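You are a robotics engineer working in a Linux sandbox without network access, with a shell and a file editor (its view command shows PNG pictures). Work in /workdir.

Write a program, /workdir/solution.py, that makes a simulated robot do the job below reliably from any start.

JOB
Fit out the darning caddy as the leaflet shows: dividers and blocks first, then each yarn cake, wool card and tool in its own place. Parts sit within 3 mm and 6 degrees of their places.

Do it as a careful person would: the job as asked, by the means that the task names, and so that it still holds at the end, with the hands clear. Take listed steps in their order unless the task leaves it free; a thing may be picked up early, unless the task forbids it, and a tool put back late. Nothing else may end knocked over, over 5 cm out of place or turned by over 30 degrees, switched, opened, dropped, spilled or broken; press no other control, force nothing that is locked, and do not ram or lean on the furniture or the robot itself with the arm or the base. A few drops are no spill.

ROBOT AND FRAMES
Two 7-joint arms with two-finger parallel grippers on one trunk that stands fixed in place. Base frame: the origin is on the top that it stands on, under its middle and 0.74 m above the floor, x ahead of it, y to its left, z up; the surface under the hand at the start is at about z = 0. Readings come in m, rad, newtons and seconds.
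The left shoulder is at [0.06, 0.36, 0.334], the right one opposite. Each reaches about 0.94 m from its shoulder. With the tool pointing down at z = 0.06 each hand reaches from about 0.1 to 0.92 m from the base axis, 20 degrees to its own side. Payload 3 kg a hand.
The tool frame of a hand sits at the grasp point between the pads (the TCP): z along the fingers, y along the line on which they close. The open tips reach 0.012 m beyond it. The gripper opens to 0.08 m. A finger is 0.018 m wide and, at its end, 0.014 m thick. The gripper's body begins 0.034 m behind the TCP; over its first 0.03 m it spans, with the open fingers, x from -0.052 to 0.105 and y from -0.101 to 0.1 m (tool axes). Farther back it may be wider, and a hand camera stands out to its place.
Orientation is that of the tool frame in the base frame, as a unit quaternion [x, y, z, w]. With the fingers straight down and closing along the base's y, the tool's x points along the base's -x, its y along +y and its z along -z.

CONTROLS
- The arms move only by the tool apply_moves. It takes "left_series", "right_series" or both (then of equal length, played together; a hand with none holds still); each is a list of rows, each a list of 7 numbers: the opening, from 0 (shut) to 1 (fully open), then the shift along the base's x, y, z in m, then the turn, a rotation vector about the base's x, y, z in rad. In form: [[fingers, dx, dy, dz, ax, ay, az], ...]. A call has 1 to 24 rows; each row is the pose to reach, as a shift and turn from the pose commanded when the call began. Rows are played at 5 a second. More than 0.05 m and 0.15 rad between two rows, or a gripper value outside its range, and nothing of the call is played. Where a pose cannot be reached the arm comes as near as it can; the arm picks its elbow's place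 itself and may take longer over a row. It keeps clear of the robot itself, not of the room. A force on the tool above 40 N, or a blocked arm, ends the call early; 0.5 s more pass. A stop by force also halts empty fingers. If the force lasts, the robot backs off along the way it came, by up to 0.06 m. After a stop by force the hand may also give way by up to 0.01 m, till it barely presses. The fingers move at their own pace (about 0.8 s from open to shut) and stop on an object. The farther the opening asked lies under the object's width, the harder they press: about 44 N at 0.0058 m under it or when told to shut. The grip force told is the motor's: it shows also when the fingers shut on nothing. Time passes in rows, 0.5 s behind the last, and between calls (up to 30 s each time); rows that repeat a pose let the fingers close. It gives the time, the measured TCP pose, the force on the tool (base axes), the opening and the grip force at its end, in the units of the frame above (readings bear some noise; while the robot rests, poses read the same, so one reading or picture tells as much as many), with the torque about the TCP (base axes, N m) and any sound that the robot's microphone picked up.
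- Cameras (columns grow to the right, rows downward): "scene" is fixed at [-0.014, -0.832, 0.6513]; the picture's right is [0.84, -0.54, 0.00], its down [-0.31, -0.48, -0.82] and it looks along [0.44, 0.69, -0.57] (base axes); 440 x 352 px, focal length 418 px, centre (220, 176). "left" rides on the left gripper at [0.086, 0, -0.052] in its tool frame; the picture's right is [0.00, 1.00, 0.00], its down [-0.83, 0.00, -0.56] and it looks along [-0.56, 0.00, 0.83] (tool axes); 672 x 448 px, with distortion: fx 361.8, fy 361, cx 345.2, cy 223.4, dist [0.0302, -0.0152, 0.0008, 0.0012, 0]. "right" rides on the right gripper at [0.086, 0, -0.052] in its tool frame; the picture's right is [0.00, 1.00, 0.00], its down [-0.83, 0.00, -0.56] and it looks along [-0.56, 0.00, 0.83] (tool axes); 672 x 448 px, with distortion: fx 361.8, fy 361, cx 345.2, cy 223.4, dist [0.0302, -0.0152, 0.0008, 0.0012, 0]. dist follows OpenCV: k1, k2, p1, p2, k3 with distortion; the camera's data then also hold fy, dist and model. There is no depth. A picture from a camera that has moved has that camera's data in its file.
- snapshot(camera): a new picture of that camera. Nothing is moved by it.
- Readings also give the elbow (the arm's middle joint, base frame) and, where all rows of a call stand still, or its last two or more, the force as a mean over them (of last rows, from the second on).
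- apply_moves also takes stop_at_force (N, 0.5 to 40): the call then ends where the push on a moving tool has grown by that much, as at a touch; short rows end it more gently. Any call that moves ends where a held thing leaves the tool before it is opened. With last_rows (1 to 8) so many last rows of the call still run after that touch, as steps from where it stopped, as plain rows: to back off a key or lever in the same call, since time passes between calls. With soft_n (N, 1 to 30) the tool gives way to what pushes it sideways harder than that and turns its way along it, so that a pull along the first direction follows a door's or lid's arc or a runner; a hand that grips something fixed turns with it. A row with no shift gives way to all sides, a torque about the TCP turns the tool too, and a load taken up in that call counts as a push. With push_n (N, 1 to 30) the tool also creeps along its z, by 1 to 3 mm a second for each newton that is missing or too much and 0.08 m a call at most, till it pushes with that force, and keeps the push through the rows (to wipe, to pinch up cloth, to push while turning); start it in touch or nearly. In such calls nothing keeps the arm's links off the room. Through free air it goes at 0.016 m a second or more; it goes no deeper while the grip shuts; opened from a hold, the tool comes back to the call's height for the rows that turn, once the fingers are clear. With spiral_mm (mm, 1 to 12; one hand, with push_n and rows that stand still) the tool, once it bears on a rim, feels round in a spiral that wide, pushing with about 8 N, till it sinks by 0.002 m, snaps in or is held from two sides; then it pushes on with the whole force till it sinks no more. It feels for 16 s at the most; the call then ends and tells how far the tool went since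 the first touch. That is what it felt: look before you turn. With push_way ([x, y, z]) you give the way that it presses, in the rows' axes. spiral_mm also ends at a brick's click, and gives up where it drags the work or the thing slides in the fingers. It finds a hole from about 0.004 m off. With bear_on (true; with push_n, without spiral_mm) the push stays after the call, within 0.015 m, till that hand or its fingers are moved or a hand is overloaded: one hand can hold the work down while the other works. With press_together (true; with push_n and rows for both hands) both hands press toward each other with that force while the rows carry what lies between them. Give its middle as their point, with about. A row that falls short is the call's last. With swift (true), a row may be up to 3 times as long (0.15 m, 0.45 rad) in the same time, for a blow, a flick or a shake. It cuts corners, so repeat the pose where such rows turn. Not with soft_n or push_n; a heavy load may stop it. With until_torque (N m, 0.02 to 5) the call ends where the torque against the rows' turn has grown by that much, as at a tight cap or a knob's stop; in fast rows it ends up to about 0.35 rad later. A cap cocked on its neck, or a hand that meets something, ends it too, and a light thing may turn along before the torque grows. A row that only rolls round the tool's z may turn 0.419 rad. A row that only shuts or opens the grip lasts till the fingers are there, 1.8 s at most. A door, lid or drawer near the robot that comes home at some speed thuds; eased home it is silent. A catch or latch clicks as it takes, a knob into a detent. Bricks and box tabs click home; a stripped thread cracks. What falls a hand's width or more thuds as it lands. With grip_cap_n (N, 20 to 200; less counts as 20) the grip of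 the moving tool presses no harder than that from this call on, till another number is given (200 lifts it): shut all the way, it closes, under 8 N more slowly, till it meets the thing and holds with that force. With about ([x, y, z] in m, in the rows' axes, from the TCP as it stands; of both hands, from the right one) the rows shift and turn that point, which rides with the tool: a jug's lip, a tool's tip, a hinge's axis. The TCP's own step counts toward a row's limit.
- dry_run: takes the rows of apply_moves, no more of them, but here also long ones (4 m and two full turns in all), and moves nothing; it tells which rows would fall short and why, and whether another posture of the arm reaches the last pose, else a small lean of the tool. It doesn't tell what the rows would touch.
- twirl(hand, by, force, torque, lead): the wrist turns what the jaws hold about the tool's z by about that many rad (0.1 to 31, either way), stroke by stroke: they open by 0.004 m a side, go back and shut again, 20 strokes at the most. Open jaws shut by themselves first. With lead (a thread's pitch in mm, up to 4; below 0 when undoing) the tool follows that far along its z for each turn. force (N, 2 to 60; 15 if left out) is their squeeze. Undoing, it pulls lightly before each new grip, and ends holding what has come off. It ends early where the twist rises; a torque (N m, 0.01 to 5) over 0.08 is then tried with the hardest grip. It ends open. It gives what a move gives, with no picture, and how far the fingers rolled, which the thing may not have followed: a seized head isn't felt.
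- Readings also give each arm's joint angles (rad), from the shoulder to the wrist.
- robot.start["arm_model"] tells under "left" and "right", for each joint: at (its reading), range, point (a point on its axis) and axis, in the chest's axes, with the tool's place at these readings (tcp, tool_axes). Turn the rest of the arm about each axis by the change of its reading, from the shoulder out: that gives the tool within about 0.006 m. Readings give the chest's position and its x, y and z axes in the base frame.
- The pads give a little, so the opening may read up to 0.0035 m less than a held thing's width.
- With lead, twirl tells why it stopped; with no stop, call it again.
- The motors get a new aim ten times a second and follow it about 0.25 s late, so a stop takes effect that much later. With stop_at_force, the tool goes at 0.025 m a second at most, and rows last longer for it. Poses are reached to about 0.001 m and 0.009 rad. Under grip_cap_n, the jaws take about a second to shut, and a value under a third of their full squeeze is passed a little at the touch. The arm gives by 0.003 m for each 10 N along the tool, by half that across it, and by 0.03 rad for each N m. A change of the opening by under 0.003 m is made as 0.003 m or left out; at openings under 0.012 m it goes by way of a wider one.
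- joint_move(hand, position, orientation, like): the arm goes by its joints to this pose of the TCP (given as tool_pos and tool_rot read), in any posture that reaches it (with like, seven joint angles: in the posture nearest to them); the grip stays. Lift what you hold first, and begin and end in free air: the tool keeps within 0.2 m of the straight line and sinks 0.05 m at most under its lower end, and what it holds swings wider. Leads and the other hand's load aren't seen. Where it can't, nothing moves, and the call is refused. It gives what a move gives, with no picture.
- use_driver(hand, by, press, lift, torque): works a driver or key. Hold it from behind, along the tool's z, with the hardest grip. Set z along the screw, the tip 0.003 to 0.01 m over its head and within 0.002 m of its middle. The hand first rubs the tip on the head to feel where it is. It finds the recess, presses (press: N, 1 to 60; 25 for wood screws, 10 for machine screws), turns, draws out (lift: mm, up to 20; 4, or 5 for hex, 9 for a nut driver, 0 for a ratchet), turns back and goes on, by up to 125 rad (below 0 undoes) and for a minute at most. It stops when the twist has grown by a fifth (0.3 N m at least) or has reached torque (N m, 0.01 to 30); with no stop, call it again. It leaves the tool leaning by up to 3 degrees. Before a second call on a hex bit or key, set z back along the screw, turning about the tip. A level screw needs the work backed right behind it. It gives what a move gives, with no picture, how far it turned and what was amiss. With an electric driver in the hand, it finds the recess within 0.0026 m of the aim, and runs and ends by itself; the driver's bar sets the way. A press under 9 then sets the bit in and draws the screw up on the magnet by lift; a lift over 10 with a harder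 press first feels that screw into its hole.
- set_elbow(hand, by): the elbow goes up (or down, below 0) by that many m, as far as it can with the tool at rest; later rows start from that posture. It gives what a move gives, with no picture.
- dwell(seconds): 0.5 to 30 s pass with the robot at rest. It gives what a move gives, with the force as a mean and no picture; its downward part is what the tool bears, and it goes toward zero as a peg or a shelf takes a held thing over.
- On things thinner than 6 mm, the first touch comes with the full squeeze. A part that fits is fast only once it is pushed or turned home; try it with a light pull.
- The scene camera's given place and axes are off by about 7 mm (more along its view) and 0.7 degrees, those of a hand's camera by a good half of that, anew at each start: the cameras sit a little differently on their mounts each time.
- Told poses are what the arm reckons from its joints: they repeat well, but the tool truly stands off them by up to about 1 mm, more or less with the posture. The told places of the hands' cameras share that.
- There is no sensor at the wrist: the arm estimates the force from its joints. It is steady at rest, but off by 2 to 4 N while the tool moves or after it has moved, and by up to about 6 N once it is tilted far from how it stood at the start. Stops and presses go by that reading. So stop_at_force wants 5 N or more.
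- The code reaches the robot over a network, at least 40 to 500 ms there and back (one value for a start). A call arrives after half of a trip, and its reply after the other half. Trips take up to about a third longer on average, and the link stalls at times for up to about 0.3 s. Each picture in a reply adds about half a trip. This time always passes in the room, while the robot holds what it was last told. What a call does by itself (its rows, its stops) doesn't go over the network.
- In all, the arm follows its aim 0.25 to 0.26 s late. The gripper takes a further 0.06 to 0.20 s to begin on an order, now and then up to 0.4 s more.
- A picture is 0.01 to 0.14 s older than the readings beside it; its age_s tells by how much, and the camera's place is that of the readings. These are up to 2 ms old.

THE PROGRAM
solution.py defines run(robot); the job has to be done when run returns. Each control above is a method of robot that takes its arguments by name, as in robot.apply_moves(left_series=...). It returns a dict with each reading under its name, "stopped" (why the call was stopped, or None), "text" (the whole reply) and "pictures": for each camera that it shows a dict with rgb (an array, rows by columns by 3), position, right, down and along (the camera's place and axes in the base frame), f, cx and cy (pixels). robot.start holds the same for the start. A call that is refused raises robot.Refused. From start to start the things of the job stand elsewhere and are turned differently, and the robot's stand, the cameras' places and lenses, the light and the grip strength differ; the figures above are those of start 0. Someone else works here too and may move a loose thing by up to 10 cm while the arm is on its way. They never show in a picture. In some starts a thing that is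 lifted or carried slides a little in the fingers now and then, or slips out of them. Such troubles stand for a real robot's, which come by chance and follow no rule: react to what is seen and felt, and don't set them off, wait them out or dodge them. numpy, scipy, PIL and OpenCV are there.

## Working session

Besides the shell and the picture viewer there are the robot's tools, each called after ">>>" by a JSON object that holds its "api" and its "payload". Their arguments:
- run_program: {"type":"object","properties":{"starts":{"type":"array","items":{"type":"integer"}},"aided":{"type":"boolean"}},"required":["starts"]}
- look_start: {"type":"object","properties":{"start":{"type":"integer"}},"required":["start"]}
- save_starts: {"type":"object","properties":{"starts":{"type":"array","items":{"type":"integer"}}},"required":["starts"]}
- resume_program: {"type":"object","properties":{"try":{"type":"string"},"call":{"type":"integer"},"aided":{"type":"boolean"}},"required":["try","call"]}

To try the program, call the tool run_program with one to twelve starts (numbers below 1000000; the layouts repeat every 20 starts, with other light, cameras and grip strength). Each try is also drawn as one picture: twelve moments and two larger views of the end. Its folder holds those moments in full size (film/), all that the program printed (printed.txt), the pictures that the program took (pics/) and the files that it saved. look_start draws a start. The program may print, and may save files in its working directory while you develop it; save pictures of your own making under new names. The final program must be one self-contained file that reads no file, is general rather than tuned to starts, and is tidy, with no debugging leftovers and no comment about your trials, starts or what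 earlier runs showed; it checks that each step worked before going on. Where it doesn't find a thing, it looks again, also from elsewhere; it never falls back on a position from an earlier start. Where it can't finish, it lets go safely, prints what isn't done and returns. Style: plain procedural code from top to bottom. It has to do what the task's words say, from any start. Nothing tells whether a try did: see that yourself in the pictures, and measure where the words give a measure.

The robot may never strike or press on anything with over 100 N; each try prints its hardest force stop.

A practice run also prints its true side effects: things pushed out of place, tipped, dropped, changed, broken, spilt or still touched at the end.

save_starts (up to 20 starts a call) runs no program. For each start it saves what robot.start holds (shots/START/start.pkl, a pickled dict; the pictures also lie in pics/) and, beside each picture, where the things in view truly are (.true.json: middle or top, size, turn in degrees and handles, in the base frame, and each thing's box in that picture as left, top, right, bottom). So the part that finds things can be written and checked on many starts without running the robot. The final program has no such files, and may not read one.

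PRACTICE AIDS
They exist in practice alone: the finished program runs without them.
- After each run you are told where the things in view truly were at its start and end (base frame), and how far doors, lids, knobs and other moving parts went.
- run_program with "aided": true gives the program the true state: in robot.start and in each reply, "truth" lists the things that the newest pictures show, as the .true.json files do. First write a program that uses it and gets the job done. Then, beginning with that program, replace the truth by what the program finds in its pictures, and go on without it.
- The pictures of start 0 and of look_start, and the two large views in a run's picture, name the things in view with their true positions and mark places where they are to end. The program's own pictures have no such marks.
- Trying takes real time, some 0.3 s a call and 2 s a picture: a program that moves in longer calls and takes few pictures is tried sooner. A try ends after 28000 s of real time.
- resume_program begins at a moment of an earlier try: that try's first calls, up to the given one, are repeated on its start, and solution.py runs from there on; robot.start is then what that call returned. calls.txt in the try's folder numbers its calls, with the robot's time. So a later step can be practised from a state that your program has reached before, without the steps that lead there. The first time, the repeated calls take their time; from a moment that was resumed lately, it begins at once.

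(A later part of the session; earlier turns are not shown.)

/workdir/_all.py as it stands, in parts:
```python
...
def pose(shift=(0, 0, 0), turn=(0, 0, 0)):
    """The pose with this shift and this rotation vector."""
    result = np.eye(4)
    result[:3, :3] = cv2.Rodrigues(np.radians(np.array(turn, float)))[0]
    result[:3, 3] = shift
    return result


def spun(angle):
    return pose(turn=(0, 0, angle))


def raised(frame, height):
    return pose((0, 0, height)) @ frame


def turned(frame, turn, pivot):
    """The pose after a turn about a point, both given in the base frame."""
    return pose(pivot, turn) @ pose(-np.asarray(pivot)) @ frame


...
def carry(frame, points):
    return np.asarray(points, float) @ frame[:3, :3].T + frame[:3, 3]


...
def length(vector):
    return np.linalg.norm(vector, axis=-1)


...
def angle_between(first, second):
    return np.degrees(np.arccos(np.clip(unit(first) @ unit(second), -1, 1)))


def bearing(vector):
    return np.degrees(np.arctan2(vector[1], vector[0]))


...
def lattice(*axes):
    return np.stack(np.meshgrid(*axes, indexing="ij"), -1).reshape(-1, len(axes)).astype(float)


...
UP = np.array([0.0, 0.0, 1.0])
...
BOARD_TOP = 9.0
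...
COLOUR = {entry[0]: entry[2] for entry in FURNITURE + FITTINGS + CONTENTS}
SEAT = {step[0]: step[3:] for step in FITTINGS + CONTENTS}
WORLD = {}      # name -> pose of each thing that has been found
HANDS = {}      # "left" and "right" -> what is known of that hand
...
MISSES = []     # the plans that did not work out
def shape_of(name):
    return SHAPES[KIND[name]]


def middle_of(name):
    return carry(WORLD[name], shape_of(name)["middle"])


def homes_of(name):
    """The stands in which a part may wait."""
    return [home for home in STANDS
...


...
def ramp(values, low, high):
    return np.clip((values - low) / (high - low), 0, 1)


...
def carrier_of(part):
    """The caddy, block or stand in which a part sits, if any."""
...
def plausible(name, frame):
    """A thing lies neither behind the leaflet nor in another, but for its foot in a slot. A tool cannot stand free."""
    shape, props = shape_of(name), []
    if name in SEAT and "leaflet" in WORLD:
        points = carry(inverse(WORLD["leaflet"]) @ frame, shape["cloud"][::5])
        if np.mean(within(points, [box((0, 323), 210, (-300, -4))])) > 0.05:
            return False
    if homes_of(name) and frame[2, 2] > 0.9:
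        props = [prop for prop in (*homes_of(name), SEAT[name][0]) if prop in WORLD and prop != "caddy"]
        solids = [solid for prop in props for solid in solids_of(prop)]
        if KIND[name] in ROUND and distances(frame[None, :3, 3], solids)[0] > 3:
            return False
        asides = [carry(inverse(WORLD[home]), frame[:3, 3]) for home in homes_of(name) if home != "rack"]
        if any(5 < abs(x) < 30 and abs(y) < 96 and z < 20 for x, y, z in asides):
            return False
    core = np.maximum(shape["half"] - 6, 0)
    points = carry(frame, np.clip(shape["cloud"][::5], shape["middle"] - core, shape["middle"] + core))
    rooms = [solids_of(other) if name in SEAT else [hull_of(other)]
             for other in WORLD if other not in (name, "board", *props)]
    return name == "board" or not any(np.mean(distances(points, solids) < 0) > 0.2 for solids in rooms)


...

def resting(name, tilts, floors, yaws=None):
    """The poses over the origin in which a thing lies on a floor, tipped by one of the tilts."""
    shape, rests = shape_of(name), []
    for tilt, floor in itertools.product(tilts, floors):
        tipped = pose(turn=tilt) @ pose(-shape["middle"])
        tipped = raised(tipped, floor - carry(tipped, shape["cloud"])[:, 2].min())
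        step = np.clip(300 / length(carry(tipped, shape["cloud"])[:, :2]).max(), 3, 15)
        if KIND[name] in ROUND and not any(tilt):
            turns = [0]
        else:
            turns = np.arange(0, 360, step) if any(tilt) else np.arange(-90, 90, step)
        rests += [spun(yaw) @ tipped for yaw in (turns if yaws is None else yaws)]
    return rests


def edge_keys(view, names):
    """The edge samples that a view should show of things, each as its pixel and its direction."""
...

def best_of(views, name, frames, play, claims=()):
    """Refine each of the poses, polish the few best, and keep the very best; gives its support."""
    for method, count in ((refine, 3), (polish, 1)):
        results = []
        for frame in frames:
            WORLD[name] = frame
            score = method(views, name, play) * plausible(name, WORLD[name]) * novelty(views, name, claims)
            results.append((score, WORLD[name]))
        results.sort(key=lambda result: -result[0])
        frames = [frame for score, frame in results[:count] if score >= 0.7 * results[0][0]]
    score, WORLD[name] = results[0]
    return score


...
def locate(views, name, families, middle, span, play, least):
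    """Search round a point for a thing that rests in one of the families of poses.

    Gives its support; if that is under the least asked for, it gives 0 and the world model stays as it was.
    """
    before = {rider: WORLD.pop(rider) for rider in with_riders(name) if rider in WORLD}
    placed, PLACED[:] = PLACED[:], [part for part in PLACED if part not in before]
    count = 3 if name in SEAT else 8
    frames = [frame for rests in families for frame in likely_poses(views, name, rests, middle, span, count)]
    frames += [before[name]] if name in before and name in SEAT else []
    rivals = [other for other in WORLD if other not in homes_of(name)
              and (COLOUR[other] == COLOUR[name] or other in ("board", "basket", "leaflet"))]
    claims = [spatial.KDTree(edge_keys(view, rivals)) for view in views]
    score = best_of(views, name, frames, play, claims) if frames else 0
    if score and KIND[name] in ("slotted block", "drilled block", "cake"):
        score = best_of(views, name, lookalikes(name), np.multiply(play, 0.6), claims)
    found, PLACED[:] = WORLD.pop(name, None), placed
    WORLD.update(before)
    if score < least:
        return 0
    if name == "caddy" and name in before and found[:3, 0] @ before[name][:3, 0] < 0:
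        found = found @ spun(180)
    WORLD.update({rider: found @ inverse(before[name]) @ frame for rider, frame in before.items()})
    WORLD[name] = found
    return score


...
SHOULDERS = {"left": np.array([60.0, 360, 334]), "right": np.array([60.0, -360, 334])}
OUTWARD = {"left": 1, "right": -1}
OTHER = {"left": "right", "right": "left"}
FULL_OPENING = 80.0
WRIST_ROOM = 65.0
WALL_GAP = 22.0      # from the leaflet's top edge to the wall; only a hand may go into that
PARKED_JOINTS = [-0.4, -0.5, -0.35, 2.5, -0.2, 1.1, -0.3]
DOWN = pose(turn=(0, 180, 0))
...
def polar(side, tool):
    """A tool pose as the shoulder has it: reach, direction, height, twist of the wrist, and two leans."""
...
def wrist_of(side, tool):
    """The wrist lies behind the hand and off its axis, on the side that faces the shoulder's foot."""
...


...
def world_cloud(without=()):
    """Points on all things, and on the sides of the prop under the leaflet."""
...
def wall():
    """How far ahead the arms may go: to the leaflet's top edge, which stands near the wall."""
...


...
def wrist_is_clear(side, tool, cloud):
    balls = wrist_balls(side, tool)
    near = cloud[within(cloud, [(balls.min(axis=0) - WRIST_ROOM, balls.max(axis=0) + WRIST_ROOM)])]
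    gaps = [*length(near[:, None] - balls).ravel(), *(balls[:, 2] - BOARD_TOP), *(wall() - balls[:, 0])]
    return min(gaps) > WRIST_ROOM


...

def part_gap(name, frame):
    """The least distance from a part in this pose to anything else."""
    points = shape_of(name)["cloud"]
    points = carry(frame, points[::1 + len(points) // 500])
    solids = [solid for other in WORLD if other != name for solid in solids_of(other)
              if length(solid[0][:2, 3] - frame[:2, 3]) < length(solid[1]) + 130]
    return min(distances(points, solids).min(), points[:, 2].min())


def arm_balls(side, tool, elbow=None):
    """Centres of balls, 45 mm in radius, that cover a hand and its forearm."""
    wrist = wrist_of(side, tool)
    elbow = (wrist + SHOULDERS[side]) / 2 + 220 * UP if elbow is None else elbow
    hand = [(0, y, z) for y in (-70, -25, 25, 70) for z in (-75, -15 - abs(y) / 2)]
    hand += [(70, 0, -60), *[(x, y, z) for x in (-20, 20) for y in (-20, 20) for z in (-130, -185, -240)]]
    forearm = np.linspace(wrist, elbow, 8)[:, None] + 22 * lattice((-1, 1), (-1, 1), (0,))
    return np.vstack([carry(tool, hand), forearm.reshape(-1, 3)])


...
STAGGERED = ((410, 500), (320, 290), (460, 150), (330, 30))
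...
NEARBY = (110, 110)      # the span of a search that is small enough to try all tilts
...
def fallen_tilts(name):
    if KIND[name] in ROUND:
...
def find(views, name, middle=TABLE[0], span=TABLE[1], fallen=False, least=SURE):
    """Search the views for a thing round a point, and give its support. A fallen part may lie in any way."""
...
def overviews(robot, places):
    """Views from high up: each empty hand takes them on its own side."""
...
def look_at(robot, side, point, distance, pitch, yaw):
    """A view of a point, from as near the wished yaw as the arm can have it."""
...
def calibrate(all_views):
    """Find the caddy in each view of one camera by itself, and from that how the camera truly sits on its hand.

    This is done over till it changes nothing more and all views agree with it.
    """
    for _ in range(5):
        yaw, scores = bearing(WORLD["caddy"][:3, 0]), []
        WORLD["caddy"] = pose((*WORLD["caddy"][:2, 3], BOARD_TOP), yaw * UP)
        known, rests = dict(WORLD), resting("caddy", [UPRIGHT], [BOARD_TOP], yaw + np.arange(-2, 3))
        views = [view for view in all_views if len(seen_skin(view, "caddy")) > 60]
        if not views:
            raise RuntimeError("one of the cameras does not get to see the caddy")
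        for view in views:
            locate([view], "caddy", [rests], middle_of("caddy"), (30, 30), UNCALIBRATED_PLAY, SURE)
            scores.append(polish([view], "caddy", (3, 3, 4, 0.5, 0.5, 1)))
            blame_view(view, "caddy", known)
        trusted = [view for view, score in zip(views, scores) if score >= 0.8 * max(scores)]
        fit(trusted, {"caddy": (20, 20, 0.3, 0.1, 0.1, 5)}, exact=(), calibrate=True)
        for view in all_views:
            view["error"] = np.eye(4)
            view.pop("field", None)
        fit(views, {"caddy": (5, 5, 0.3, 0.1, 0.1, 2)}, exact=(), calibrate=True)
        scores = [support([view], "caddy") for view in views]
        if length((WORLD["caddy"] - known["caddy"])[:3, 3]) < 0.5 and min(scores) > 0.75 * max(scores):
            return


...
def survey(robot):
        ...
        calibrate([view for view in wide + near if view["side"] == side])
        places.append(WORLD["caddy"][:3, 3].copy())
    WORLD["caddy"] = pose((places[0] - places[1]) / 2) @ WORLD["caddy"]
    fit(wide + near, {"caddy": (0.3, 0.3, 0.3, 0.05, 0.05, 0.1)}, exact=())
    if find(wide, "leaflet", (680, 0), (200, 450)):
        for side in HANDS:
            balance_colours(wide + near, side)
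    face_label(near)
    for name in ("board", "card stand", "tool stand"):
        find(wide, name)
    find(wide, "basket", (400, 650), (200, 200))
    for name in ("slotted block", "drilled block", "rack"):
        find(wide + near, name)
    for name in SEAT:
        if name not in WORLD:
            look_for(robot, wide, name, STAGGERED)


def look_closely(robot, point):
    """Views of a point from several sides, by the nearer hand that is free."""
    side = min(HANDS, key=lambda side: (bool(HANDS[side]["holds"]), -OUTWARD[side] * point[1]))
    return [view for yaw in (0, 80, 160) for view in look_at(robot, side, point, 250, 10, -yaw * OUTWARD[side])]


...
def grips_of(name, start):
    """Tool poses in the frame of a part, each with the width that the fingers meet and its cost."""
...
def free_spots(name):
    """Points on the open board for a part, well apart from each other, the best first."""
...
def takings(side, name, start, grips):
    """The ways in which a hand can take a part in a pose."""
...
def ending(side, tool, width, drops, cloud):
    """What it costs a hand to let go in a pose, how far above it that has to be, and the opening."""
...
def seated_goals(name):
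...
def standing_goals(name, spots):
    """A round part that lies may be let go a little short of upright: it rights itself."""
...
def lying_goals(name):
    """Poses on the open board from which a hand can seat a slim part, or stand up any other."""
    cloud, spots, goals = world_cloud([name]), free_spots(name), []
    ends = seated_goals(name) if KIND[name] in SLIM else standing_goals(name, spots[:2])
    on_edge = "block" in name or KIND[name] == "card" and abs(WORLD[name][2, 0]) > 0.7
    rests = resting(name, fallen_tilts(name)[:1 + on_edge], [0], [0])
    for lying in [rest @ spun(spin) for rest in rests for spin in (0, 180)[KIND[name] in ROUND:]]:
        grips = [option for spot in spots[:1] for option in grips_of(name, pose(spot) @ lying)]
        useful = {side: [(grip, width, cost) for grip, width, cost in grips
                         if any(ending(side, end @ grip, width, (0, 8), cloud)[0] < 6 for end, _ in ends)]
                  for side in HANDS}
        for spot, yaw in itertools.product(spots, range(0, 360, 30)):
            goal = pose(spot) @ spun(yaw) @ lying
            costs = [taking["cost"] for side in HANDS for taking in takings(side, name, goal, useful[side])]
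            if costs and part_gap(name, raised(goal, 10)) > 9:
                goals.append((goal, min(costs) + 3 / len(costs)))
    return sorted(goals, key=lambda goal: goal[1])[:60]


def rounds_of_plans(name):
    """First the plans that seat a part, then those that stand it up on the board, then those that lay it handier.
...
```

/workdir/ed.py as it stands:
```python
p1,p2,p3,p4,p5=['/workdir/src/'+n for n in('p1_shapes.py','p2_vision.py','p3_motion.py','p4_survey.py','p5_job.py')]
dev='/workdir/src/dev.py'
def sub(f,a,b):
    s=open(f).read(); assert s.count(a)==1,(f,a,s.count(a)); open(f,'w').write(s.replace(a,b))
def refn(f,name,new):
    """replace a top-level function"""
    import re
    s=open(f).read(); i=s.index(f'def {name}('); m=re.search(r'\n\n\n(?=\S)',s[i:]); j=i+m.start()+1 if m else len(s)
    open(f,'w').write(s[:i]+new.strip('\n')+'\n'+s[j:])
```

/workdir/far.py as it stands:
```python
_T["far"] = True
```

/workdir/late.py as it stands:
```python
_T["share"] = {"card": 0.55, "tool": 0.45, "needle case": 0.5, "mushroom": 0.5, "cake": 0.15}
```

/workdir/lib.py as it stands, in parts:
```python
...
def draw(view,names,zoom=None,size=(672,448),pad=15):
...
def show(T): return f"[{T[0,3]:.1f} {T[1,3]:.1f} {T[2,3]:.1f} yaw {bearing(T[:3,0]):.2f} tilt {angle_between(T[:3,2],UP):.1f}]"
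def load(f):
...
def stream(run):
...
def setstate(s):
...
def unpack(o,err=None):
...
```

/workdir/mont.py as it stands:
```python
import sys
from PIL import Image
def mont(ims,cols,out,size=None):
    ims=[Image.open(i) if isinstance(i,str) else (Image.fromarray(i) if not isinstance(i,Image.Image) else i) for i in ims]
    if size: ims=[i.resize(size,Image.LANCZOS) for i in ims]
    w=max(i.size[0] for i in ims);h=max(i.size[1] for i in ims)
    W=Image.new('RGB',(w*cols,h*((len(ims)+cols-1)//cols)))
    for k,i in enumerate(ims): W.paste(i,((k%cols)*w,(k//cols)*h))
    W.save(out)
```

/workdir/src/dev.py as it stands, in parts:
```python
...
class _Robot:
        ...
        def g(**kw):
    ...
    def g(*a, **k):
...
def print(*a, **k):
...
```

View /workdir/v/a.png

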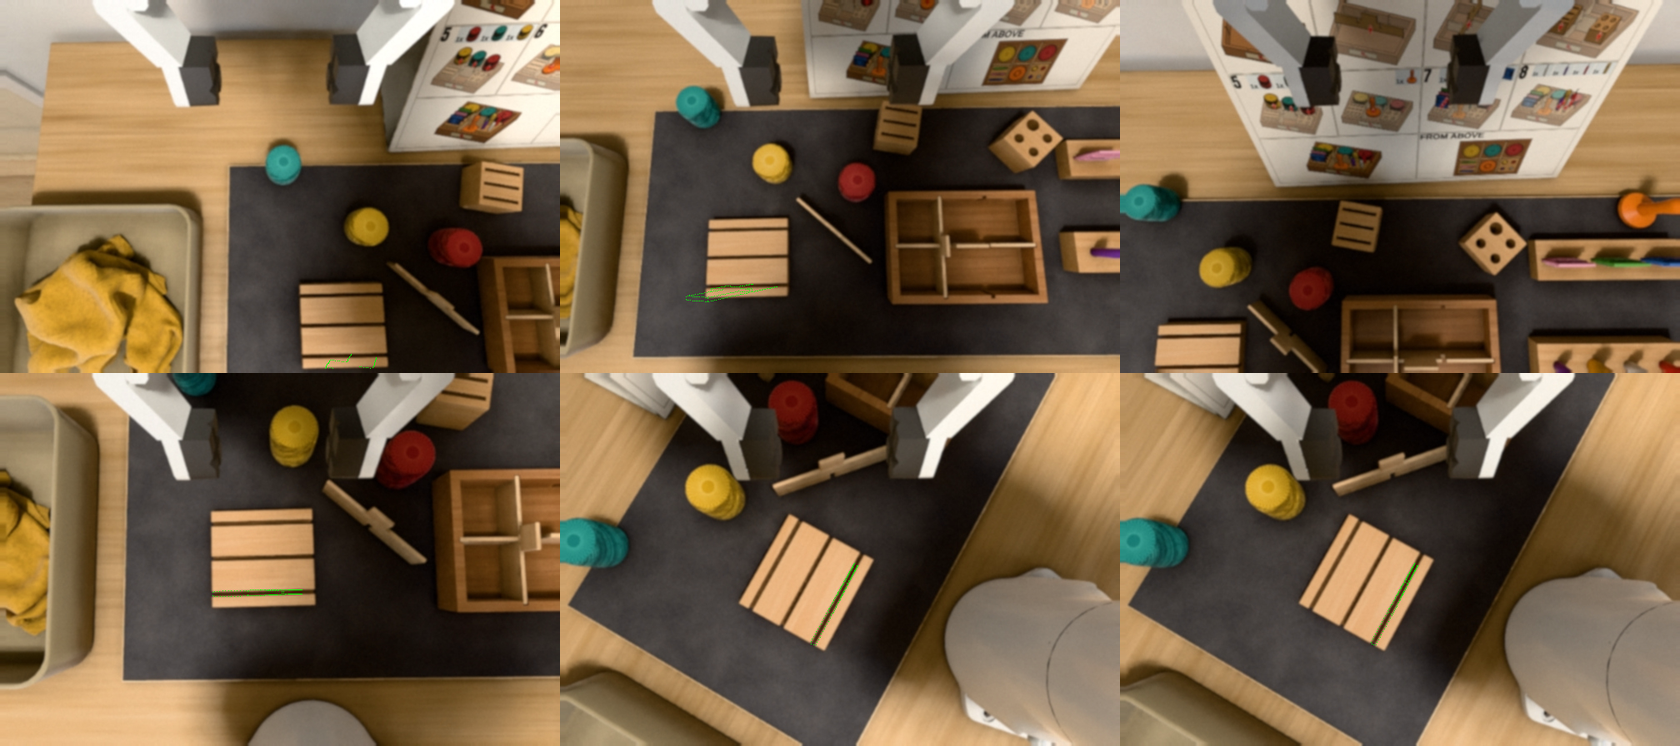

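```bash
cd /workdir && cat > t1.py <<'E'
from ed import *
refn(p2,'novelty','''
def claims_against(views, name):
    """The edges in each view that belong to other things, without those of the stand in which a part may sit."""
    rivals = [other for other in WORLD if COLOUR[other] == COLOUR[name] or other in ("board", "basket", "leaflet")]
    return {home: [spatial.KDTree(edge_keys(view, [other for other in rivals if other != home])) for view in views]
            for home in (None, *homes_of(name))}


def novelty(views, name, claims):
    """1 for a thing with edges of its own, 0 for one that borrows those which other things have claimed."""
    trees = claims[carrier_of(name)] if claims else []
    own = [tree.query(edge_keys(view, [name]))[0] > 3.5 for view, tree in zip(views, trees)]
    return ramp(np.mean(np.concatenate([[True], *own])), 0.4, 0.75)
''')
sub(p2,'''    rivals = [other for other in WORLD if other not in homes_of(name)
              and (COLOUR[other] == COLOUR[name] or other in ("board", "basket", "leaflet"))]
    claims = [spatial.KDTree(edge_keys(view, rivals)) for view in views]
''','''    claims = claims_against(views, name)
''')
sub(p2,"def best_of(views, name, frames, play, claims=()):","def best_of(views, name, frames, play, claims=None):")
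s=open(p3).read();i=s.index('def part_gap');j=s.index('def arm_balls');pg=s[i:j];open(p3,'w').write(s[:i]+s[j:])
sub(p2,'def resting(',pg+'def resting(')
sub(p2,'''    """A thing lies neither behind the leaflet nor in another, but for its foot in a slot. A tool cannot stand free."""
    shape, props = shape_of(name), []
    if name in SEAT and "leaflet" in WORLD:
''','''    """Whether a thing can rest in a pose.

    It does not float, and lies neither behind the leaflet nor in another thing, but for its foot in a slot or
    hole. A tool cannot stand free.
    """
    shape, props = shape_of(name), []
    if name in SEAT and part_gap(name, frame) > 11:
        return False
    if name in SEAT and "leaflet" in WORLD:
''')
sub(p4,'''    return [view for yaw in (0, 80, 160) for view in look_at(robot, side, point, 250, 10, -yaw * OUTWARD[side])]''',
'''    return [view for yaw, pitch in ((0, 10), (80, 15), (160, 0))
            for view in look_at(robot, side, point, 250, pitch, -yaw * OUTWARD[side])]''')
E
python3 t1.py; cat > t2.py <<'E'
from lib import *
V,M=stream('045_start177')
name='right short divider'
setstate(V[98]['before']);WORLD.pop(name,None)
views=[unpack(V[i]) for i in range(90,98)]
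t=time.time()
print(find(views,name,(332,267),NEARBY,fallen=True),show(WORLD[name]),time.time()-t)
s=pickle.load(open('runs/045_start177/state_501.pkl','rb'));setstate(s)
views=[unpack(V[i]) for i in range(98,101)]
print(find(views,name,middle_of(name),(50,50),fallen=True),show(WORLD[name]),time.time()-t)
setstate(pickle.load(open('runs/045_start176/state_336.pkl','rb')));MISSES[:]=[]
print(show(WORLD[name]))
for k,pl in enumerate(rounds_of_plans(name)):
    print(k,len(pl),time.time()-t)
    for p in pl[:4]: print('  ',p['side'],round(p['cost'],1),polar(p['side'],p['start']@p['grip']).round(),polar(p['side'],p['goal']@p['grip']).round(),show(p['goal']),wrist_of(p['side'],p['goal']@p['grip']).round())
print(free_spots(name))
print(len(lying_goals(name)))
E
python3 t2.py
```

```text
0.8264013866839813 [327.3 291.8 9.0 yaw 48.99 tilt 0.0] 117.40825581550598
0.7019240599702284 [291.2 392.9 25.2 yaw 90.58 tilt 4.8] 172.28868103027344
[505.3 133.8 11.0 yaw 0.06 tilt 90.0]
0 0 174.0530264377594
1 1 178.39163541793823
   right 4.8 [634.  45.  26.  -0.   0. -25.] [606.  66.  51.  39.   0.  65.] [324.4 184.1 9.0 yaw 60.00 tilt 0.0] [111. 207. 152.]
2 0 201.5926251411438
[array([504.5 ,  34.29,   9.  ]), array([324.37, 184.12,   9.  ]), array([459.23, 334.24,   9.  ]), array([429.16, 409.21,   9.  ]), array([ 309.87, -370.89,    9.  ])]
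0
```

```bash
cd /workdir && cat > t2.py <<'E'
from lib import *
name='right short divider'
setstate(pickle.load(open('runs/045_start176/state_336.pkl','rb')));MISSES[:]=[]
cloud=world_cloud([name]);spots=free_spots(name)
rest=resting(name, fallen_tilts(name)[:1], [0], [0])[0]
for spin in (0,180):
    lying=rest@spun(spin)
    grips=grips_of(name,pose(spots[0])@lying)
    print(len(grips))
    for side in HANDS:
      for label,ends in [('seat',seated_goals(name))]+[(str(s[:2].round()),standing_goals(name,[s])) for s in spots]:
        u=[(g,w) for g,w,c in grips if any(ending(side,e@g,w,(0,8),cloud)[0]<6 for e,_ in ends)]
        print(spin,side,label,sorted({(w,round(angle_between(g[:3,2],-UP))) for g,w in u}))
    for spot in spots:
        print(spot[:2].round(),[sorted({(t['width'],round(angle_between(t['grip'][:3,2],-UP))) for side in HANDS for t in takings(side,name,pose(spot)@spun(yaw)@lying,[g for g in grips if g[0][2,2]<-0.3])})[:1] for yaw in range(0,360,30)])
    break
E
python3 t2.py
```

```text
239
0 left seat [(25, 35), (25, 40), (25, 45)]
0 left [505.  34.] [(25, 30), (25, 35), (25, 40), (25, 45), (25, 50), (25, 55)]
0 left [324. 184.] [(25, 30), (25, 35), (25, 40), (25, 45), (25, 50), (25, 55), (25, 60)]
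0 left [459. 334.] [(25, 30), (25, 35), (25, 40), (25, 45), (25, 50), (25, 55), (25, 60)]
0 left [429. 409.] [(25, 30), (25, 35), (25, 40), (25, 45), (25, 50), (25, 55), (25, 60), (25, 65)]
0 left [ 310. -371.] [(25, 30), (25, 35), (25, 40), (25, 45), (25, 50), (25, 55), (25, 60)]
0 right seat [(25, 35), (25, 40), (25, 45), (25, 50)]
0 right [505.  34.] [(25, 30), (25, 35), (25, 40), (25, 45), (25, 50), (25, 55), (25, 60)]
0 right [324. 184.] [(25, 30), (25, 35), (25, 40), (25, 45), (25, 50), (25, 55), (25, 60), (25, 65)]
0 right [459. 334.] [(25, 30), (25, 35), (25, 40), (25, 45), (25, 50), (25, 55), (25, 60)]
0 right [429. 409.] [(25, 30), (25, 35), (25, 40), (25, 45), (25, 50), (25, 55)]
0 right [ 310. -371.] [(25, 30), (25, 35)]
[505.  34.] [[], [(25, 70)], [], [(25, 55)], [(25, 60)], [], [(25, 65)], [(25, 65)], [(25, 70)], [(25, 70)], [], [(25, 65)]]
[324. 184.] [[], [], [], [], [(25, 70)], [], [(25, 55)], [(25, 55)], [(25, 40)], [(25, 40)], [(25, 65)], []]
[459. 334.] [[], [], [(25, 70)], [], [(25, 65)], [], [(25, 65)], [], [(25, 65)], [(25, 55)], [], []]
[429. 409.] [[(25, 40)], [], [], [], [], [], [(25, 70)], [(25, 70)], [], [], [(25, 55)], [(25, 55)]]
[ 310. -371.] [[], [(25, 70)], [], [], [], [], [(25, 70)], [], [(25, 40)], [(25, 40)], [], []]
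```

```bash
cd /workdir && cat > t2.py <<'E'
from lib import *
name='right short divider'
setstate(pickle.load(open('runs/045_start176/state_336.pkl','rb')));MISSES[:]=[]
cloud=world_cloud([name]);spots=free_spots(name)
print(show(WORLD['board']),{k:middle_of(k)[:2].round() for k in WORLD if 'card' not in k and 'hook' not in k})
lying=resting(name, fallen_tilts(name)[:1], [0], [0])[0]
for spot in spots:
    print(spot[:2].round(),[round(part_gap(name,raised(pose(spot)@spun(yaw)@lying,10)),1) for yaw in range(0,360,30)])
E
python3 t2.py | sed 's/np.float64//g;s/array//g'
```

```text
[384.5 19.2 -1.0 yaw 0.05 tilt 0.3] {'caddy': ([355.,  20.]), 'leaflet': ([674.,  20.]), 'board': ([385.,  19.]), 'tool stand': ([ 345., -220.]), 'basket': ([367., 634.]), 'slotted block': ([502., 228.]), 'drilled block': ([508., -82.]), 'rack': ([340., 311.]), 'left short divider': ([355.,  50.]), 'teal cake': ([507., 410.]), 'red cake': ([421., 166.]), 'yellow cake': ([560., 323.]), 'mushroom': ([ 384., -427.]), 'loom pick': ([ 345., -287.]), 'needle case': ([ 345., -197.]), 'long divider': ([355.,  20.]), 'right short divider': ([505., 109.])}
[505.  34.] [(10.8), (9.0), (10.6), (10.6), (10.4), (8.3), (10.8), (10.7), (10.6), (10.6), (10.5), (10.6)]
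[324. 184.] [(9.4), (9.8), (2.6), (0.2), (-2.9), (9.9), (7.1), (9.9), (-3.5), (0.2), (3.1), (4.0)]
[459. 334.] [(1.7), (-2.8), (-0.6), (9.0), (9.0), (-2.0), (1.7), (8.0), (-0.6), (0.7), (9.0), (6.6)]
[429. 409.] [(-12.2), (6.8), (-6.3), (8.6), (8.6), (8.7), (-11.7), (-11.0), (0.1), (8.6), (8.6), (-10.0)]
[ 310. -371.] [(12.8), (6.2), (-3.5), (3.6), (12.4), (1.5), (7.7), (12.8), (2.5), (-4.9), (-1.9), (2.3)]
```

```bash
cd /workdir && grep -E "^\[(35[3-9]|36[0-9]|37[0-9]) " runs/045_start177/trace.txt | cut -c1-250; sed -n '364,373p' runs/045_start177/calls.txt | cut -c1-200; cat > t2.py <<'E'
from lib import *
V,M=stream('045_start177')
for i in (69,70,71):
    s=V[i]['before'];h=s['HANDS']['right'];print(i,V[i]['call'],h['holds'],polar('right',h['tool']).round(),h['tool'][:3,3].round(),np.round(h['joints'],2),h['elbow'].round(),wrist_of('right',h['tool']).round(),h['force'])
out=[]
for i in (70,71):
    setstate(V[i]['before']);out.append(draw(unpack(V[i]),['left short divider','tool stand','loom pick']))
mont(out,2,'v/a.png',(560,373))
E
python3 t2.py
```

```text
[353 945s] PLAN left short divider [334.2 373.5 26.6 yaw -98.7 tilt 90.5] right cost 10.4 open 54.0 rel 44.0 drop 0 final False grip [-26.0, 15.2, 15.0] pitch 90 take [806.0, 71.0, 42.0, -35.0, -0.0, -25.0] leave [281.0, 21.0, 26.0, 114.0, 0.0, -25.0
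[358 981s]   still left short divider True [333.9 373.1 27.0 yaw -98.7 tilt 90.0] v69 s=0.79
[362 990s]   shut 28.9 [-0.1, -1.0, 5.9]
[363 992s]   took op 28.9
[367 1003s]   grasp v70 s=0.65 moved [-2.5, 2.6, -0.7] [-0.8, 0.1, 0.1]
[370 1013s]   reply apply_moves stopped in row 4 (right hand): the force on the tool passed its limit at 40 N (the readings are from after the stop); the commanded pose is now the measured one
364 997.4 s apply_moves
365 1001.0 s apply_moves
366 1002.9 s dwell
367 1003.6 s snapshot
368 1005.9 s apply_moves
369 1011.4 s apply_moves
370 1013.1 s apply_moves
371 1014.6 s apply_moves
372 1016.8 s apply_moves
373 1018.4 s apply_moves
69 358 None [806.  71.  92. -34.  -0. -25.] [323. 401.  92.] [ 0.93  1.01  0.38  1.36 -0.45  0.43  0.03] [219. -94. 438.] [279. 242. 244.] [ 0.2 -0.4  1.4]
70 367 left short divider [281.  21.  76. 114.  -0. -25.] [ 322. -260.   76.] [-1.33  0.71  1.37  2.76 -0.81  0.95 -2.27] [ 191. -554.  562.] [ 334. -287.  299.] [0.3 1.2 2.4]
71 379 None [295.  17. 181. -62.   0.  10.] [ 341. -272.  181.] [-0.82 -1.    1.23  2.83  0.98  1.29 -0.46] [ -54. -124.  529.] [ 295. -296.  400.] [ 0.4 -0.7 -1.6]
```

View /workdir/v/a.png

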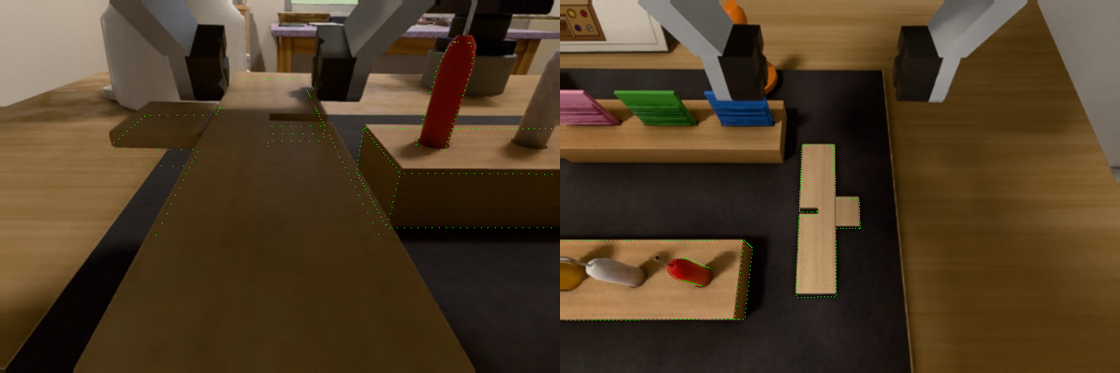

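```bash
cd /workdir && cat > t1.py <<'E'
from ed import *
sub(p1,'''def turned(frame, turn, pivot):''','''def levelled(frame, height):
    return pose((*frame[:2, 3], height), (0, 0, bearing(frame[:3, 0])))


def turned(frame, turn, pivot):''')
sub(p4,'''        yaw, scores = bearing(WORLD["caddy"][:3, 0]), []
        WORLD["caddy"] = pose((*WORLD["caddy"][:2, 3], BOARD_TOP), yaw * UP)
''','''        yaw, scores = bearing(WORLD["caddy"][:3, 0]), []
        WORLD["caddy"] = levelled(WORLD["caddy"], BOARD_TOP)
''')
sub(p4,'''    for name in ("board", "card stand", "tool stand"):
        find(wide, name)
''','''    if find(wide, "board"):
        WORLD["board"] = levelled(WORLD["board"], 0)
    for name in ("card stand", "tool stand"):
        find(wide, name)
''')
sub(p3,'''    gaps = [*length(near[:, None] - balls).ravel(), *(balls[:, 2] - BOARD_TOP), *(wall() - balls[:, 0])]
''','''    gaps = [*length(near[:, None] - balls).ravel(), *(balls[:, 2] - BOARD_TOP), *(wall() - balls[:, 0]),
            *(length((balls - SHOULDERS[OTHER[side]])[:, :2]) - SHOULDER_RADIUS)]
''')
sub(p3,'WRIST_ROOM = 65.0\n','WRIST_ROOM = 65.0\nSHOULDER_RADIUS = 75.0\n')
sub(p5,'part_gap(name, raised(goal, 10)) > 9','part_gap(name, raised(goal, 10)) > 8')
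E
python3 t1.py; grep -n '"board"' src/*.py | cut -c1-170; python3 build.py drop.py late.py far.py
```

```text
src/p1_shapes.py:216:    "board": sawn_shape([box(178.5, 447.5, (0, BOARD_TOP))], step=8),
src/p1_shapes.py:270:FURNITURE = [("board", "board", "dark"), ("leaflet", "leaflet", "white"), ("basket", "basket", "canvas"),
src/p2_vision.py:450:             for other in WORLD if other not in (name, "board", *props)]
src/p2_vision.py:451:    return name == "board" or not any(np.mean(distances(points, solids) < 0) > 0.2 for solids in rooms)
src/p2_vision.py:501:    rivals = [other for other in WORLD if COLOUR[other] == COLOUR[name] or other in ("board", "basket", "leaflet")]
src/p3_motion.py:150:    clouds = [carry(frame, shape_of(name)["cloud"]) for name, frame in WORLD.items() if name not in ("board", *without)]
src/p3_motion.py:163:    if "board" not in WORLD:
src/p3_motion.py:165:    local = carry(inverse(WORLD["board"]), points)[..., :2]
src/p3_motion.py:166:    return BOARD_TOP * np.all(np.abs(local) < SHAPES["board"]["half"][:2] + 3, axis=-1)
src/p4_survey.py:60:    if KIND[name] == "cake" and is_lying(frame) and "board" in WORLD:
src/p4_survey.py:61:        outward = (carry(inverse(WORLD["board"]), middle) / SHAPES["board"]["half"])[:2] ** 5
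src/p4_survey.py:69:    if kind in ("board", "basket", "leaflet"):
src/p4_survey.py:182:    if find(wide, "board"):
src/p4_survey.py:183:        WORLD["board"] = levelled(WORLD["board"], 0)
src/p5_job.py:95:    return distances(points + 10 * UP, [solid for other in WORLD if other not in (name, "board")
src/p5_job.py:101:    points = carry(WORLD["board"], lattice(range(-90, 136, 15), range(-390, 391, 15), [0])) * (1, 1, 0)
2210 lines
```

```bash
cd /workdir && cat > t1.py <<'E'
from ed import *
sub(p4,'''    if find(wide, "board"):
        WORLD["board"] = levelled(WORLD["board"], 0)
    for name in ("card stand", "tool stand"):
        find(wide, name)
''','''    for name in ("board", "card stand", "tool stand"):
        if find(wide, name) or find(wide + overviews(robot, STAGGERED), name):
            WORLD[name] = levelled(WORLD[name], 0) if name == "board" else WORLD[name]
''')
sub(p5,'''    points = carry(WORLD["board"], lattice(range(-90''','''    if "board" not in WORLD:
        return []
    points = carry(WORLD["board"], lattice(range(-90''')
E
python3 t1.py; python3 build.py drop.py late.py far.py
```

```text
2211 lines
```

>>> {"api": "run_program", "payload": {"starts": [182,183,184,185], "aided": true}}

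```text
start 182: the program ran to its end; ended at 1797 s after 779 calls; force stops 0; side effects: none; picture: runs/046_start182/film.png
truly, at the start (base frame, m): long divider middle [0.328, 0.26, 0.039], turned -90.0 degrees; short divider middle [0.29, 0.26, 0.038], turned -90.0 degrees; short divider middle [0.252, 0.26, 0.038], turned -90.0 degrees; yarn cake middle [0.484, 0.305, 0.033], turned 158.0 degrees; yarn cake middle [0.49, 0.381, 0.033], turned -18.0 degrees; yarn cake middle [0.41, 0.143, 0.033], turned -112.0 degrees; slotted block middle [0.422, 0.056, 0.031], turned -83.0 degrees; drilled block middle [0.452, -0.127, 0.031], turned -144.0 degrees; small darning mushroom middle [0.382, -0.438, 0.051], turned 100.0 degrees; darning wool card middle [0.423, -0.351, 0.044], turned -90.0 degrees; darning wool card middle [0.423, -0.219, 0.044], turned -90.0 degrees; darning wool card middle [0.423, -0.285, 0.044], turned -90.0 degrees; short loom pick middle [0.295, -0.336, 0.058], turned -90.0 degrees; short crochet hook middle [0.295, -0.204, 0.058], turned -90.0 degrees; latch hook middle [0.295, -0.292, 0.058], turned -90.0 degrees; needle case middle [0.295, -0.248, 0.05], turned -90.0 degrees
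truly, at the end (base frame, m): long divider middle [0.305, -0.03, 0.043], turned -90.0 degrees; short divider middle [0.305, 0.0, 0.042], turned -180.0 degrees; short divider middle [0.304, -0.06, 0.042], turned 0.0 degrees; yarn cake middle [0.337, 0.029, 0.041], turned 68.0 degrees; yarn cake middle [0.336, -0.03, 0.041], turned -145.0 degrees; yarn cake middle [0.338, -0.09, 0.041], turned -42.0 degrees; slotted block middle [0.274, 0.03, 0.039], turned -90.0 degrees; drilled block middle [0.273, -0.09, 0.039], turned -90.0 degrees; small darning mushroom middle [0.275, -0.03, 0.059], turned -152.0 degrees; darning wool card middle [0.422, -0.351, 0.044], turned -89.0 degrees; darning wool card middle [0.425, -0.219, 0.044], turned -90.0 degrees; darning wool card middle [0.39, -0.215, 0.031], turned -90.0 degrees; short loom pick middle [0.295, -0.336, 0.058], turned -90.0 degrees; short crochet hook middle [0.295, -0.204, 0.058], turned -90.0 degrees; latch hook middle [0.295, -0.292, 0.058], turned -90.0 degrees; needle case middle [0.295, -0.248, 0.05], turned -90.0 degrees
Trouble with the red cake: the red cake was dropped for a test.
Trouble with the mushroom: the mushroom was dropped for a test.
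Trouble with the green card: the green card was dropped for a test.
Trouble with the green card: neither hand can take the green card as it lies.
Trouble with the green card: neither hand can take the green card as it lies.
Trouble with the green card: neither hand can take the green card as it lies.
ble with the {name}: {error}.")
    ~~~~~^^^^^^^^^^^^^^^^^^^^^^^^^^^^^^^^^^^^^^
  File "solution.py", line 2157, in print
    if _T[key] >= _T.get("limit", 4): raise KeyError("too many troubles")
                                      ^^^^^^^^^^^^^^^^^^^^^^^^^^^^^^^^^^^
KeyError: 'too many troubles'

start 183: the program ran to its end; ended at 2243 s after 933 calls; force stops 0; side effects: none; picture: runs/046_start183/film.png
truly, at the start (base frame, m): long divider middle [0.378, 0.36, 0.039], turned -90.0 degrees; short divider middle [0.34, 0.36, 0.038], turned -90.0 degrees; short divider middle [0.302, 0.36, 0.038], turned -90.0 degrees; yarn cake middle [0.555, 0.321, 0.033], turned 91.0 degrees; yarn cake middle [0.551, 0.444, 0.033], turned 167.0 degrees; yarn cake middle [0.473, 0.22, 0.033], turned 91.0 degrees; slotted block middle [0.511, 0.102, 0.031], turned 164.0 degrees; drilled block middle [0.489, 0.012, 0.031], turned 21.0 degrees; small darning mushroom middle [0.642, -0.204, 0.017], turned 68.0 degrees; darning wool card middle [0.473, -0.251, 0.044], turned -90.0 degrees; darning wool card middle [0.473, -0.119, 0.044], turned -90.0 degrees; darning wool card middle [0.473, -0.185, 0.044], turned -90.0 degrees; needle case middle [0.345, -0.148, 0.05], turned -90.0 degrees; card stand middle [0.475, -0.185, 0.021], turned -90.0 degrees; tool stand middle [0.345, -0.17, 0.023], turned -90.0 degrees; divider holder middle [0.34, 0.36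, 0.017], turned -90.0 degrees
truly, at the end (base frame, m): long divider middle [0.355, 0.07, 0.043], turned -90.0 degrees; short divider middle [0.355, 0.04, 0.042], turned 180.0 degrees; short divider middle [0.355, 0.1, 0.042], turned -180.0 degrees; yarn cake middle [0.387, 0.13, 0.041], turned 2.0 degrees; yarn cake middle [0.386, 0.071, 0.041], turned -162.0 degrees; yarn cake middle [0.386, 0.01, 0.041], turned 145.0 degrees; slotted block middle [0.324, 0.129, 0.039], turned -90.0 degrees; drilled block middle [0.323, 0.009, 0.039], turned -90.0 degrees; small darning mushroom middle [0.323, 0.07, 0.059], turned -87.0 degrees; darning wool card middle [0.477, -0.122, 0.057], turned 87.0 degrees; darning wool card middle [0.325, 0.129, 0.072], turned -90.0 degrees; darning wool card middle [0.345, 0.129, 0.072], turned 90.0 degrees; short loom pick middle [0.345, -0.236, 0.058], turned -90.0 degrees; short crochet hook middle [0.345, -0.104, 0.058], turned -90.0 degrees; latch hook middle [0.345, -0.192, 0.058], turned -90.0 degrees; needle case middle [0.345, -0.148, 0.05], turned -90.0 degrees
Trouble with the red cake: the red cake was dropped for a test.
Trouble with the green card: the green card was dropped for a test.
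Trouble with the blue card: the blue card was dropped for a test.
Trouble with the blue card: neither hand can take the blue card as it lies.
Trouble with the blue card: neither hand can take the blue card as it lies.
Trouble with the blue card: neither hand can take the blue card as it lies.
ble with the {name}: {error}.")
    ~~~~~^^^^^^^^^^^^^^^^^^^^^^^^^^^^^^^^^^^^^^
  File "solution.py", line 2157, in print
    if _T[key] >= _T.get("limit", 4): raise KeyError("too many troubles")
                                      ^^^^^^^^^^^^^^^^^^^^^^^^^^^^^^^^^^^
KeyError: 'too many troubles'

start 184: the program ran to its end; ended at 2095 s after 1071 calls; force stops 0; side effects: none; picture: runs/046_start184/film.png
truly, at the start (base frame, m): long divider middle [0.378, 0.31, 0.039], turned -90.0 degrees; short divider middle [0.34, 0.31, 0.038], turned -90.0 degrees; short divider middle [0.302, 0.31, 0.038], turned -90.0 degrees; yarn cake middle [0.509, 0.271, 0.033], turned -16.0 degrees; yarn cake middle [0.418, 0.454, 0.033], turned -9.0 degrees; yarn cake middle [0.492, -0.087, 0.033], turned -153.0 degrees; slotted block middle [0.5, 0.07, 0.031], turned -90.0 degrees; drilled block middle [0.471, -0.008, 0.031], turned -179.0 degrees; small darning mushroom middle [0.345, -0.412, 0.051], turned 167.0 degrees; darning wool card middle [0.473, -0.301, 0.044], turned -90.0 degrees; darning wool card middle [0.473, -0.169, 0.044], turned -90.0 degrees; darning wool card middle [0.473, -0.235, 0.044], turned -90.0 degrees; short loom pick middle [0.345, -0.286, 0.058], turned -90.0 degrees; short crochet hook middle [0.345, -0.154, 0.058], turned -90.0 degrees; latch hook middle [0.345, -0.242, 0.058], turned -90.0 degrees; needle case middle [0.345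, -0.198, 0.05], turned -90.0 degrees
truly, at the end (base frame, m): long divider middle [0.354, 0.026, 0.043], turned -90.0 degrees; short divider middle [0.354, -0.004, 0.042], turned 0.0 degrees; short divider middle [0.354, 0.056, 0.042], turned 0.0 degrees; yarn cake middle [0.386, 0.086, 0.041], turned -105.0 degrees; yarn cake middle [0.387, 0.025, 0.041], turned -114.0 degrees; yarn cake middle [0.386, -0.034, 0.041], turned -93.0 degrees; slotted block middle [0.323, 0.086, 0.039], turned -91.0 degrees; drilled block middle [0.322, -0.034, 0.039], turned -90.0 degrees; small darning mushroom middle [0.323, 0.026, 0.059], turned -21.0 degrees; darning wool card middle [0.303, 0.086, 0.072], turned -91.0 degrees; darning wool card middle [0.325, 0.085, 0.072], turned -91.0 degrees; darning wool card middle [0.344, 0.086, 0.072], turned 89.0 degrees; short loom pick middle [0.335, -0.047, 0.08], turned -102.0 degrees; short crochet hook middle [0.308, -0.021, 0.08], turned -90.0 degrees; latch hook middle [0.308, -0.047, 0.08], turned -90.0 degrees; needle case middle [0.336, -0.022, 0.072], turned -90.0 degrees
Trouble with the drilled block: the hand has no room to put the drilled block in as it holds it.
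Trouble with the green card: the green card was dropped for a test.
Trouble with the pink card: the pink card was dropped for a test.
All parts are in their places.

start 185: the program ran to its end; ended at 1746 s after 922 calls; force stops 0; side effects: none; picture: runs/046_start185/film.png
truly, at the start (base frame, m): long divider middle [0.328, 0.26, 0.039], turned -90.0 degrees; short divider middle [0.29, 0.26, 0.038], turned -90.0 degrees; short divider middle [0.252, 0.26, 0.038], turned -90.0 degrees; yarn cake middle [0.501, 0.347, 0.033], turned 156.0 degrees; yarn cake middle [0.401, 0.398, 0.033], turned -17.0 degrees; yarn cake middle [0.423, 0.054, 0.033], turned 108.0 degrees; slotted block middle [0.455, -0.04, 0.031], turned 86.0 degrees; drilled block middle [0.472, -0.135, 0.031], turned 0.0 degrees; darning wool card middle [0.423, -0.351, 0.044], turned -90.0 degrees; darning wool card middle [0.423, -0.219, 0.044], turned -90.0 degrees; darning wool card middle [0.423, -0.285, 0.044], turned -90.0 degrees; short loom pick middle [0.295, -0.336, 0.058], turned -90.0 degrees; short crochet hook middle [0.295, -0.204, 0.058], turned -90.0 degrees; latch hook middle [0.295, -0.292, 0.058], turned -90.0 degrees; needle case middle [0.295, -0.248, 0.05], turned -90.0 degrees; card stand middle [0.425, -0.285, 0.021], turned -90.0 degrees
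truly, at the end (base frame, m): long divider middle [0.305, -0.031, 0.043], turned -90.0 degrees; short divider middle [0.305, -0.001, 0.042], turned 180.0 degrees; short divider middle [0.305, -0.06, 0.042], turned 0.0 degrees; yarn cake middle [0.337, 0.03, 0.041], turned 59.0 degrees; yarn cake middle [0.337, -0.03, 0.041], turned -145.0 degrees; yarn cake middle [0.337, -0.09, 0.041], turned -155.0 degrees; slotted block middle [0.273, 0.029, 0.039], turned 90.0 degrees; drilled block middle [0.273, -0.091, 0.039], turned -90.0 degrees; small darning mushroom middle [0.274, -0.03, 0.059], turned -153.0 degrees; darning wool card middle [0.253, 0.029, 0.072], turned -90.0 degrees; darning wool card middle [0.272, 0.028, 0.072], turned -90.0 degrees; darning wool card middle [0.293, 0.029, 0.072], turned -90.0 degrees; short loom pick middle [0.287, -0.104, 0.08], turned -90.0 degrees; short crochet hook middle [0.258, -0.078, 0.08], turned -90.0 degrees; latch hook middle [0.258, -0.104, 0.08], turned -91.0 degrees; needle case middle [0.287, -0.078, 0.072], turned -90.0 degrees
Trouble with the green card: the green card was dropped for a test.
Trouble with the pink card: the pink card was dropped for a test.
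Trouble with the loom pick: the loom pick was dropped for a test.
All parts are in their places.
```

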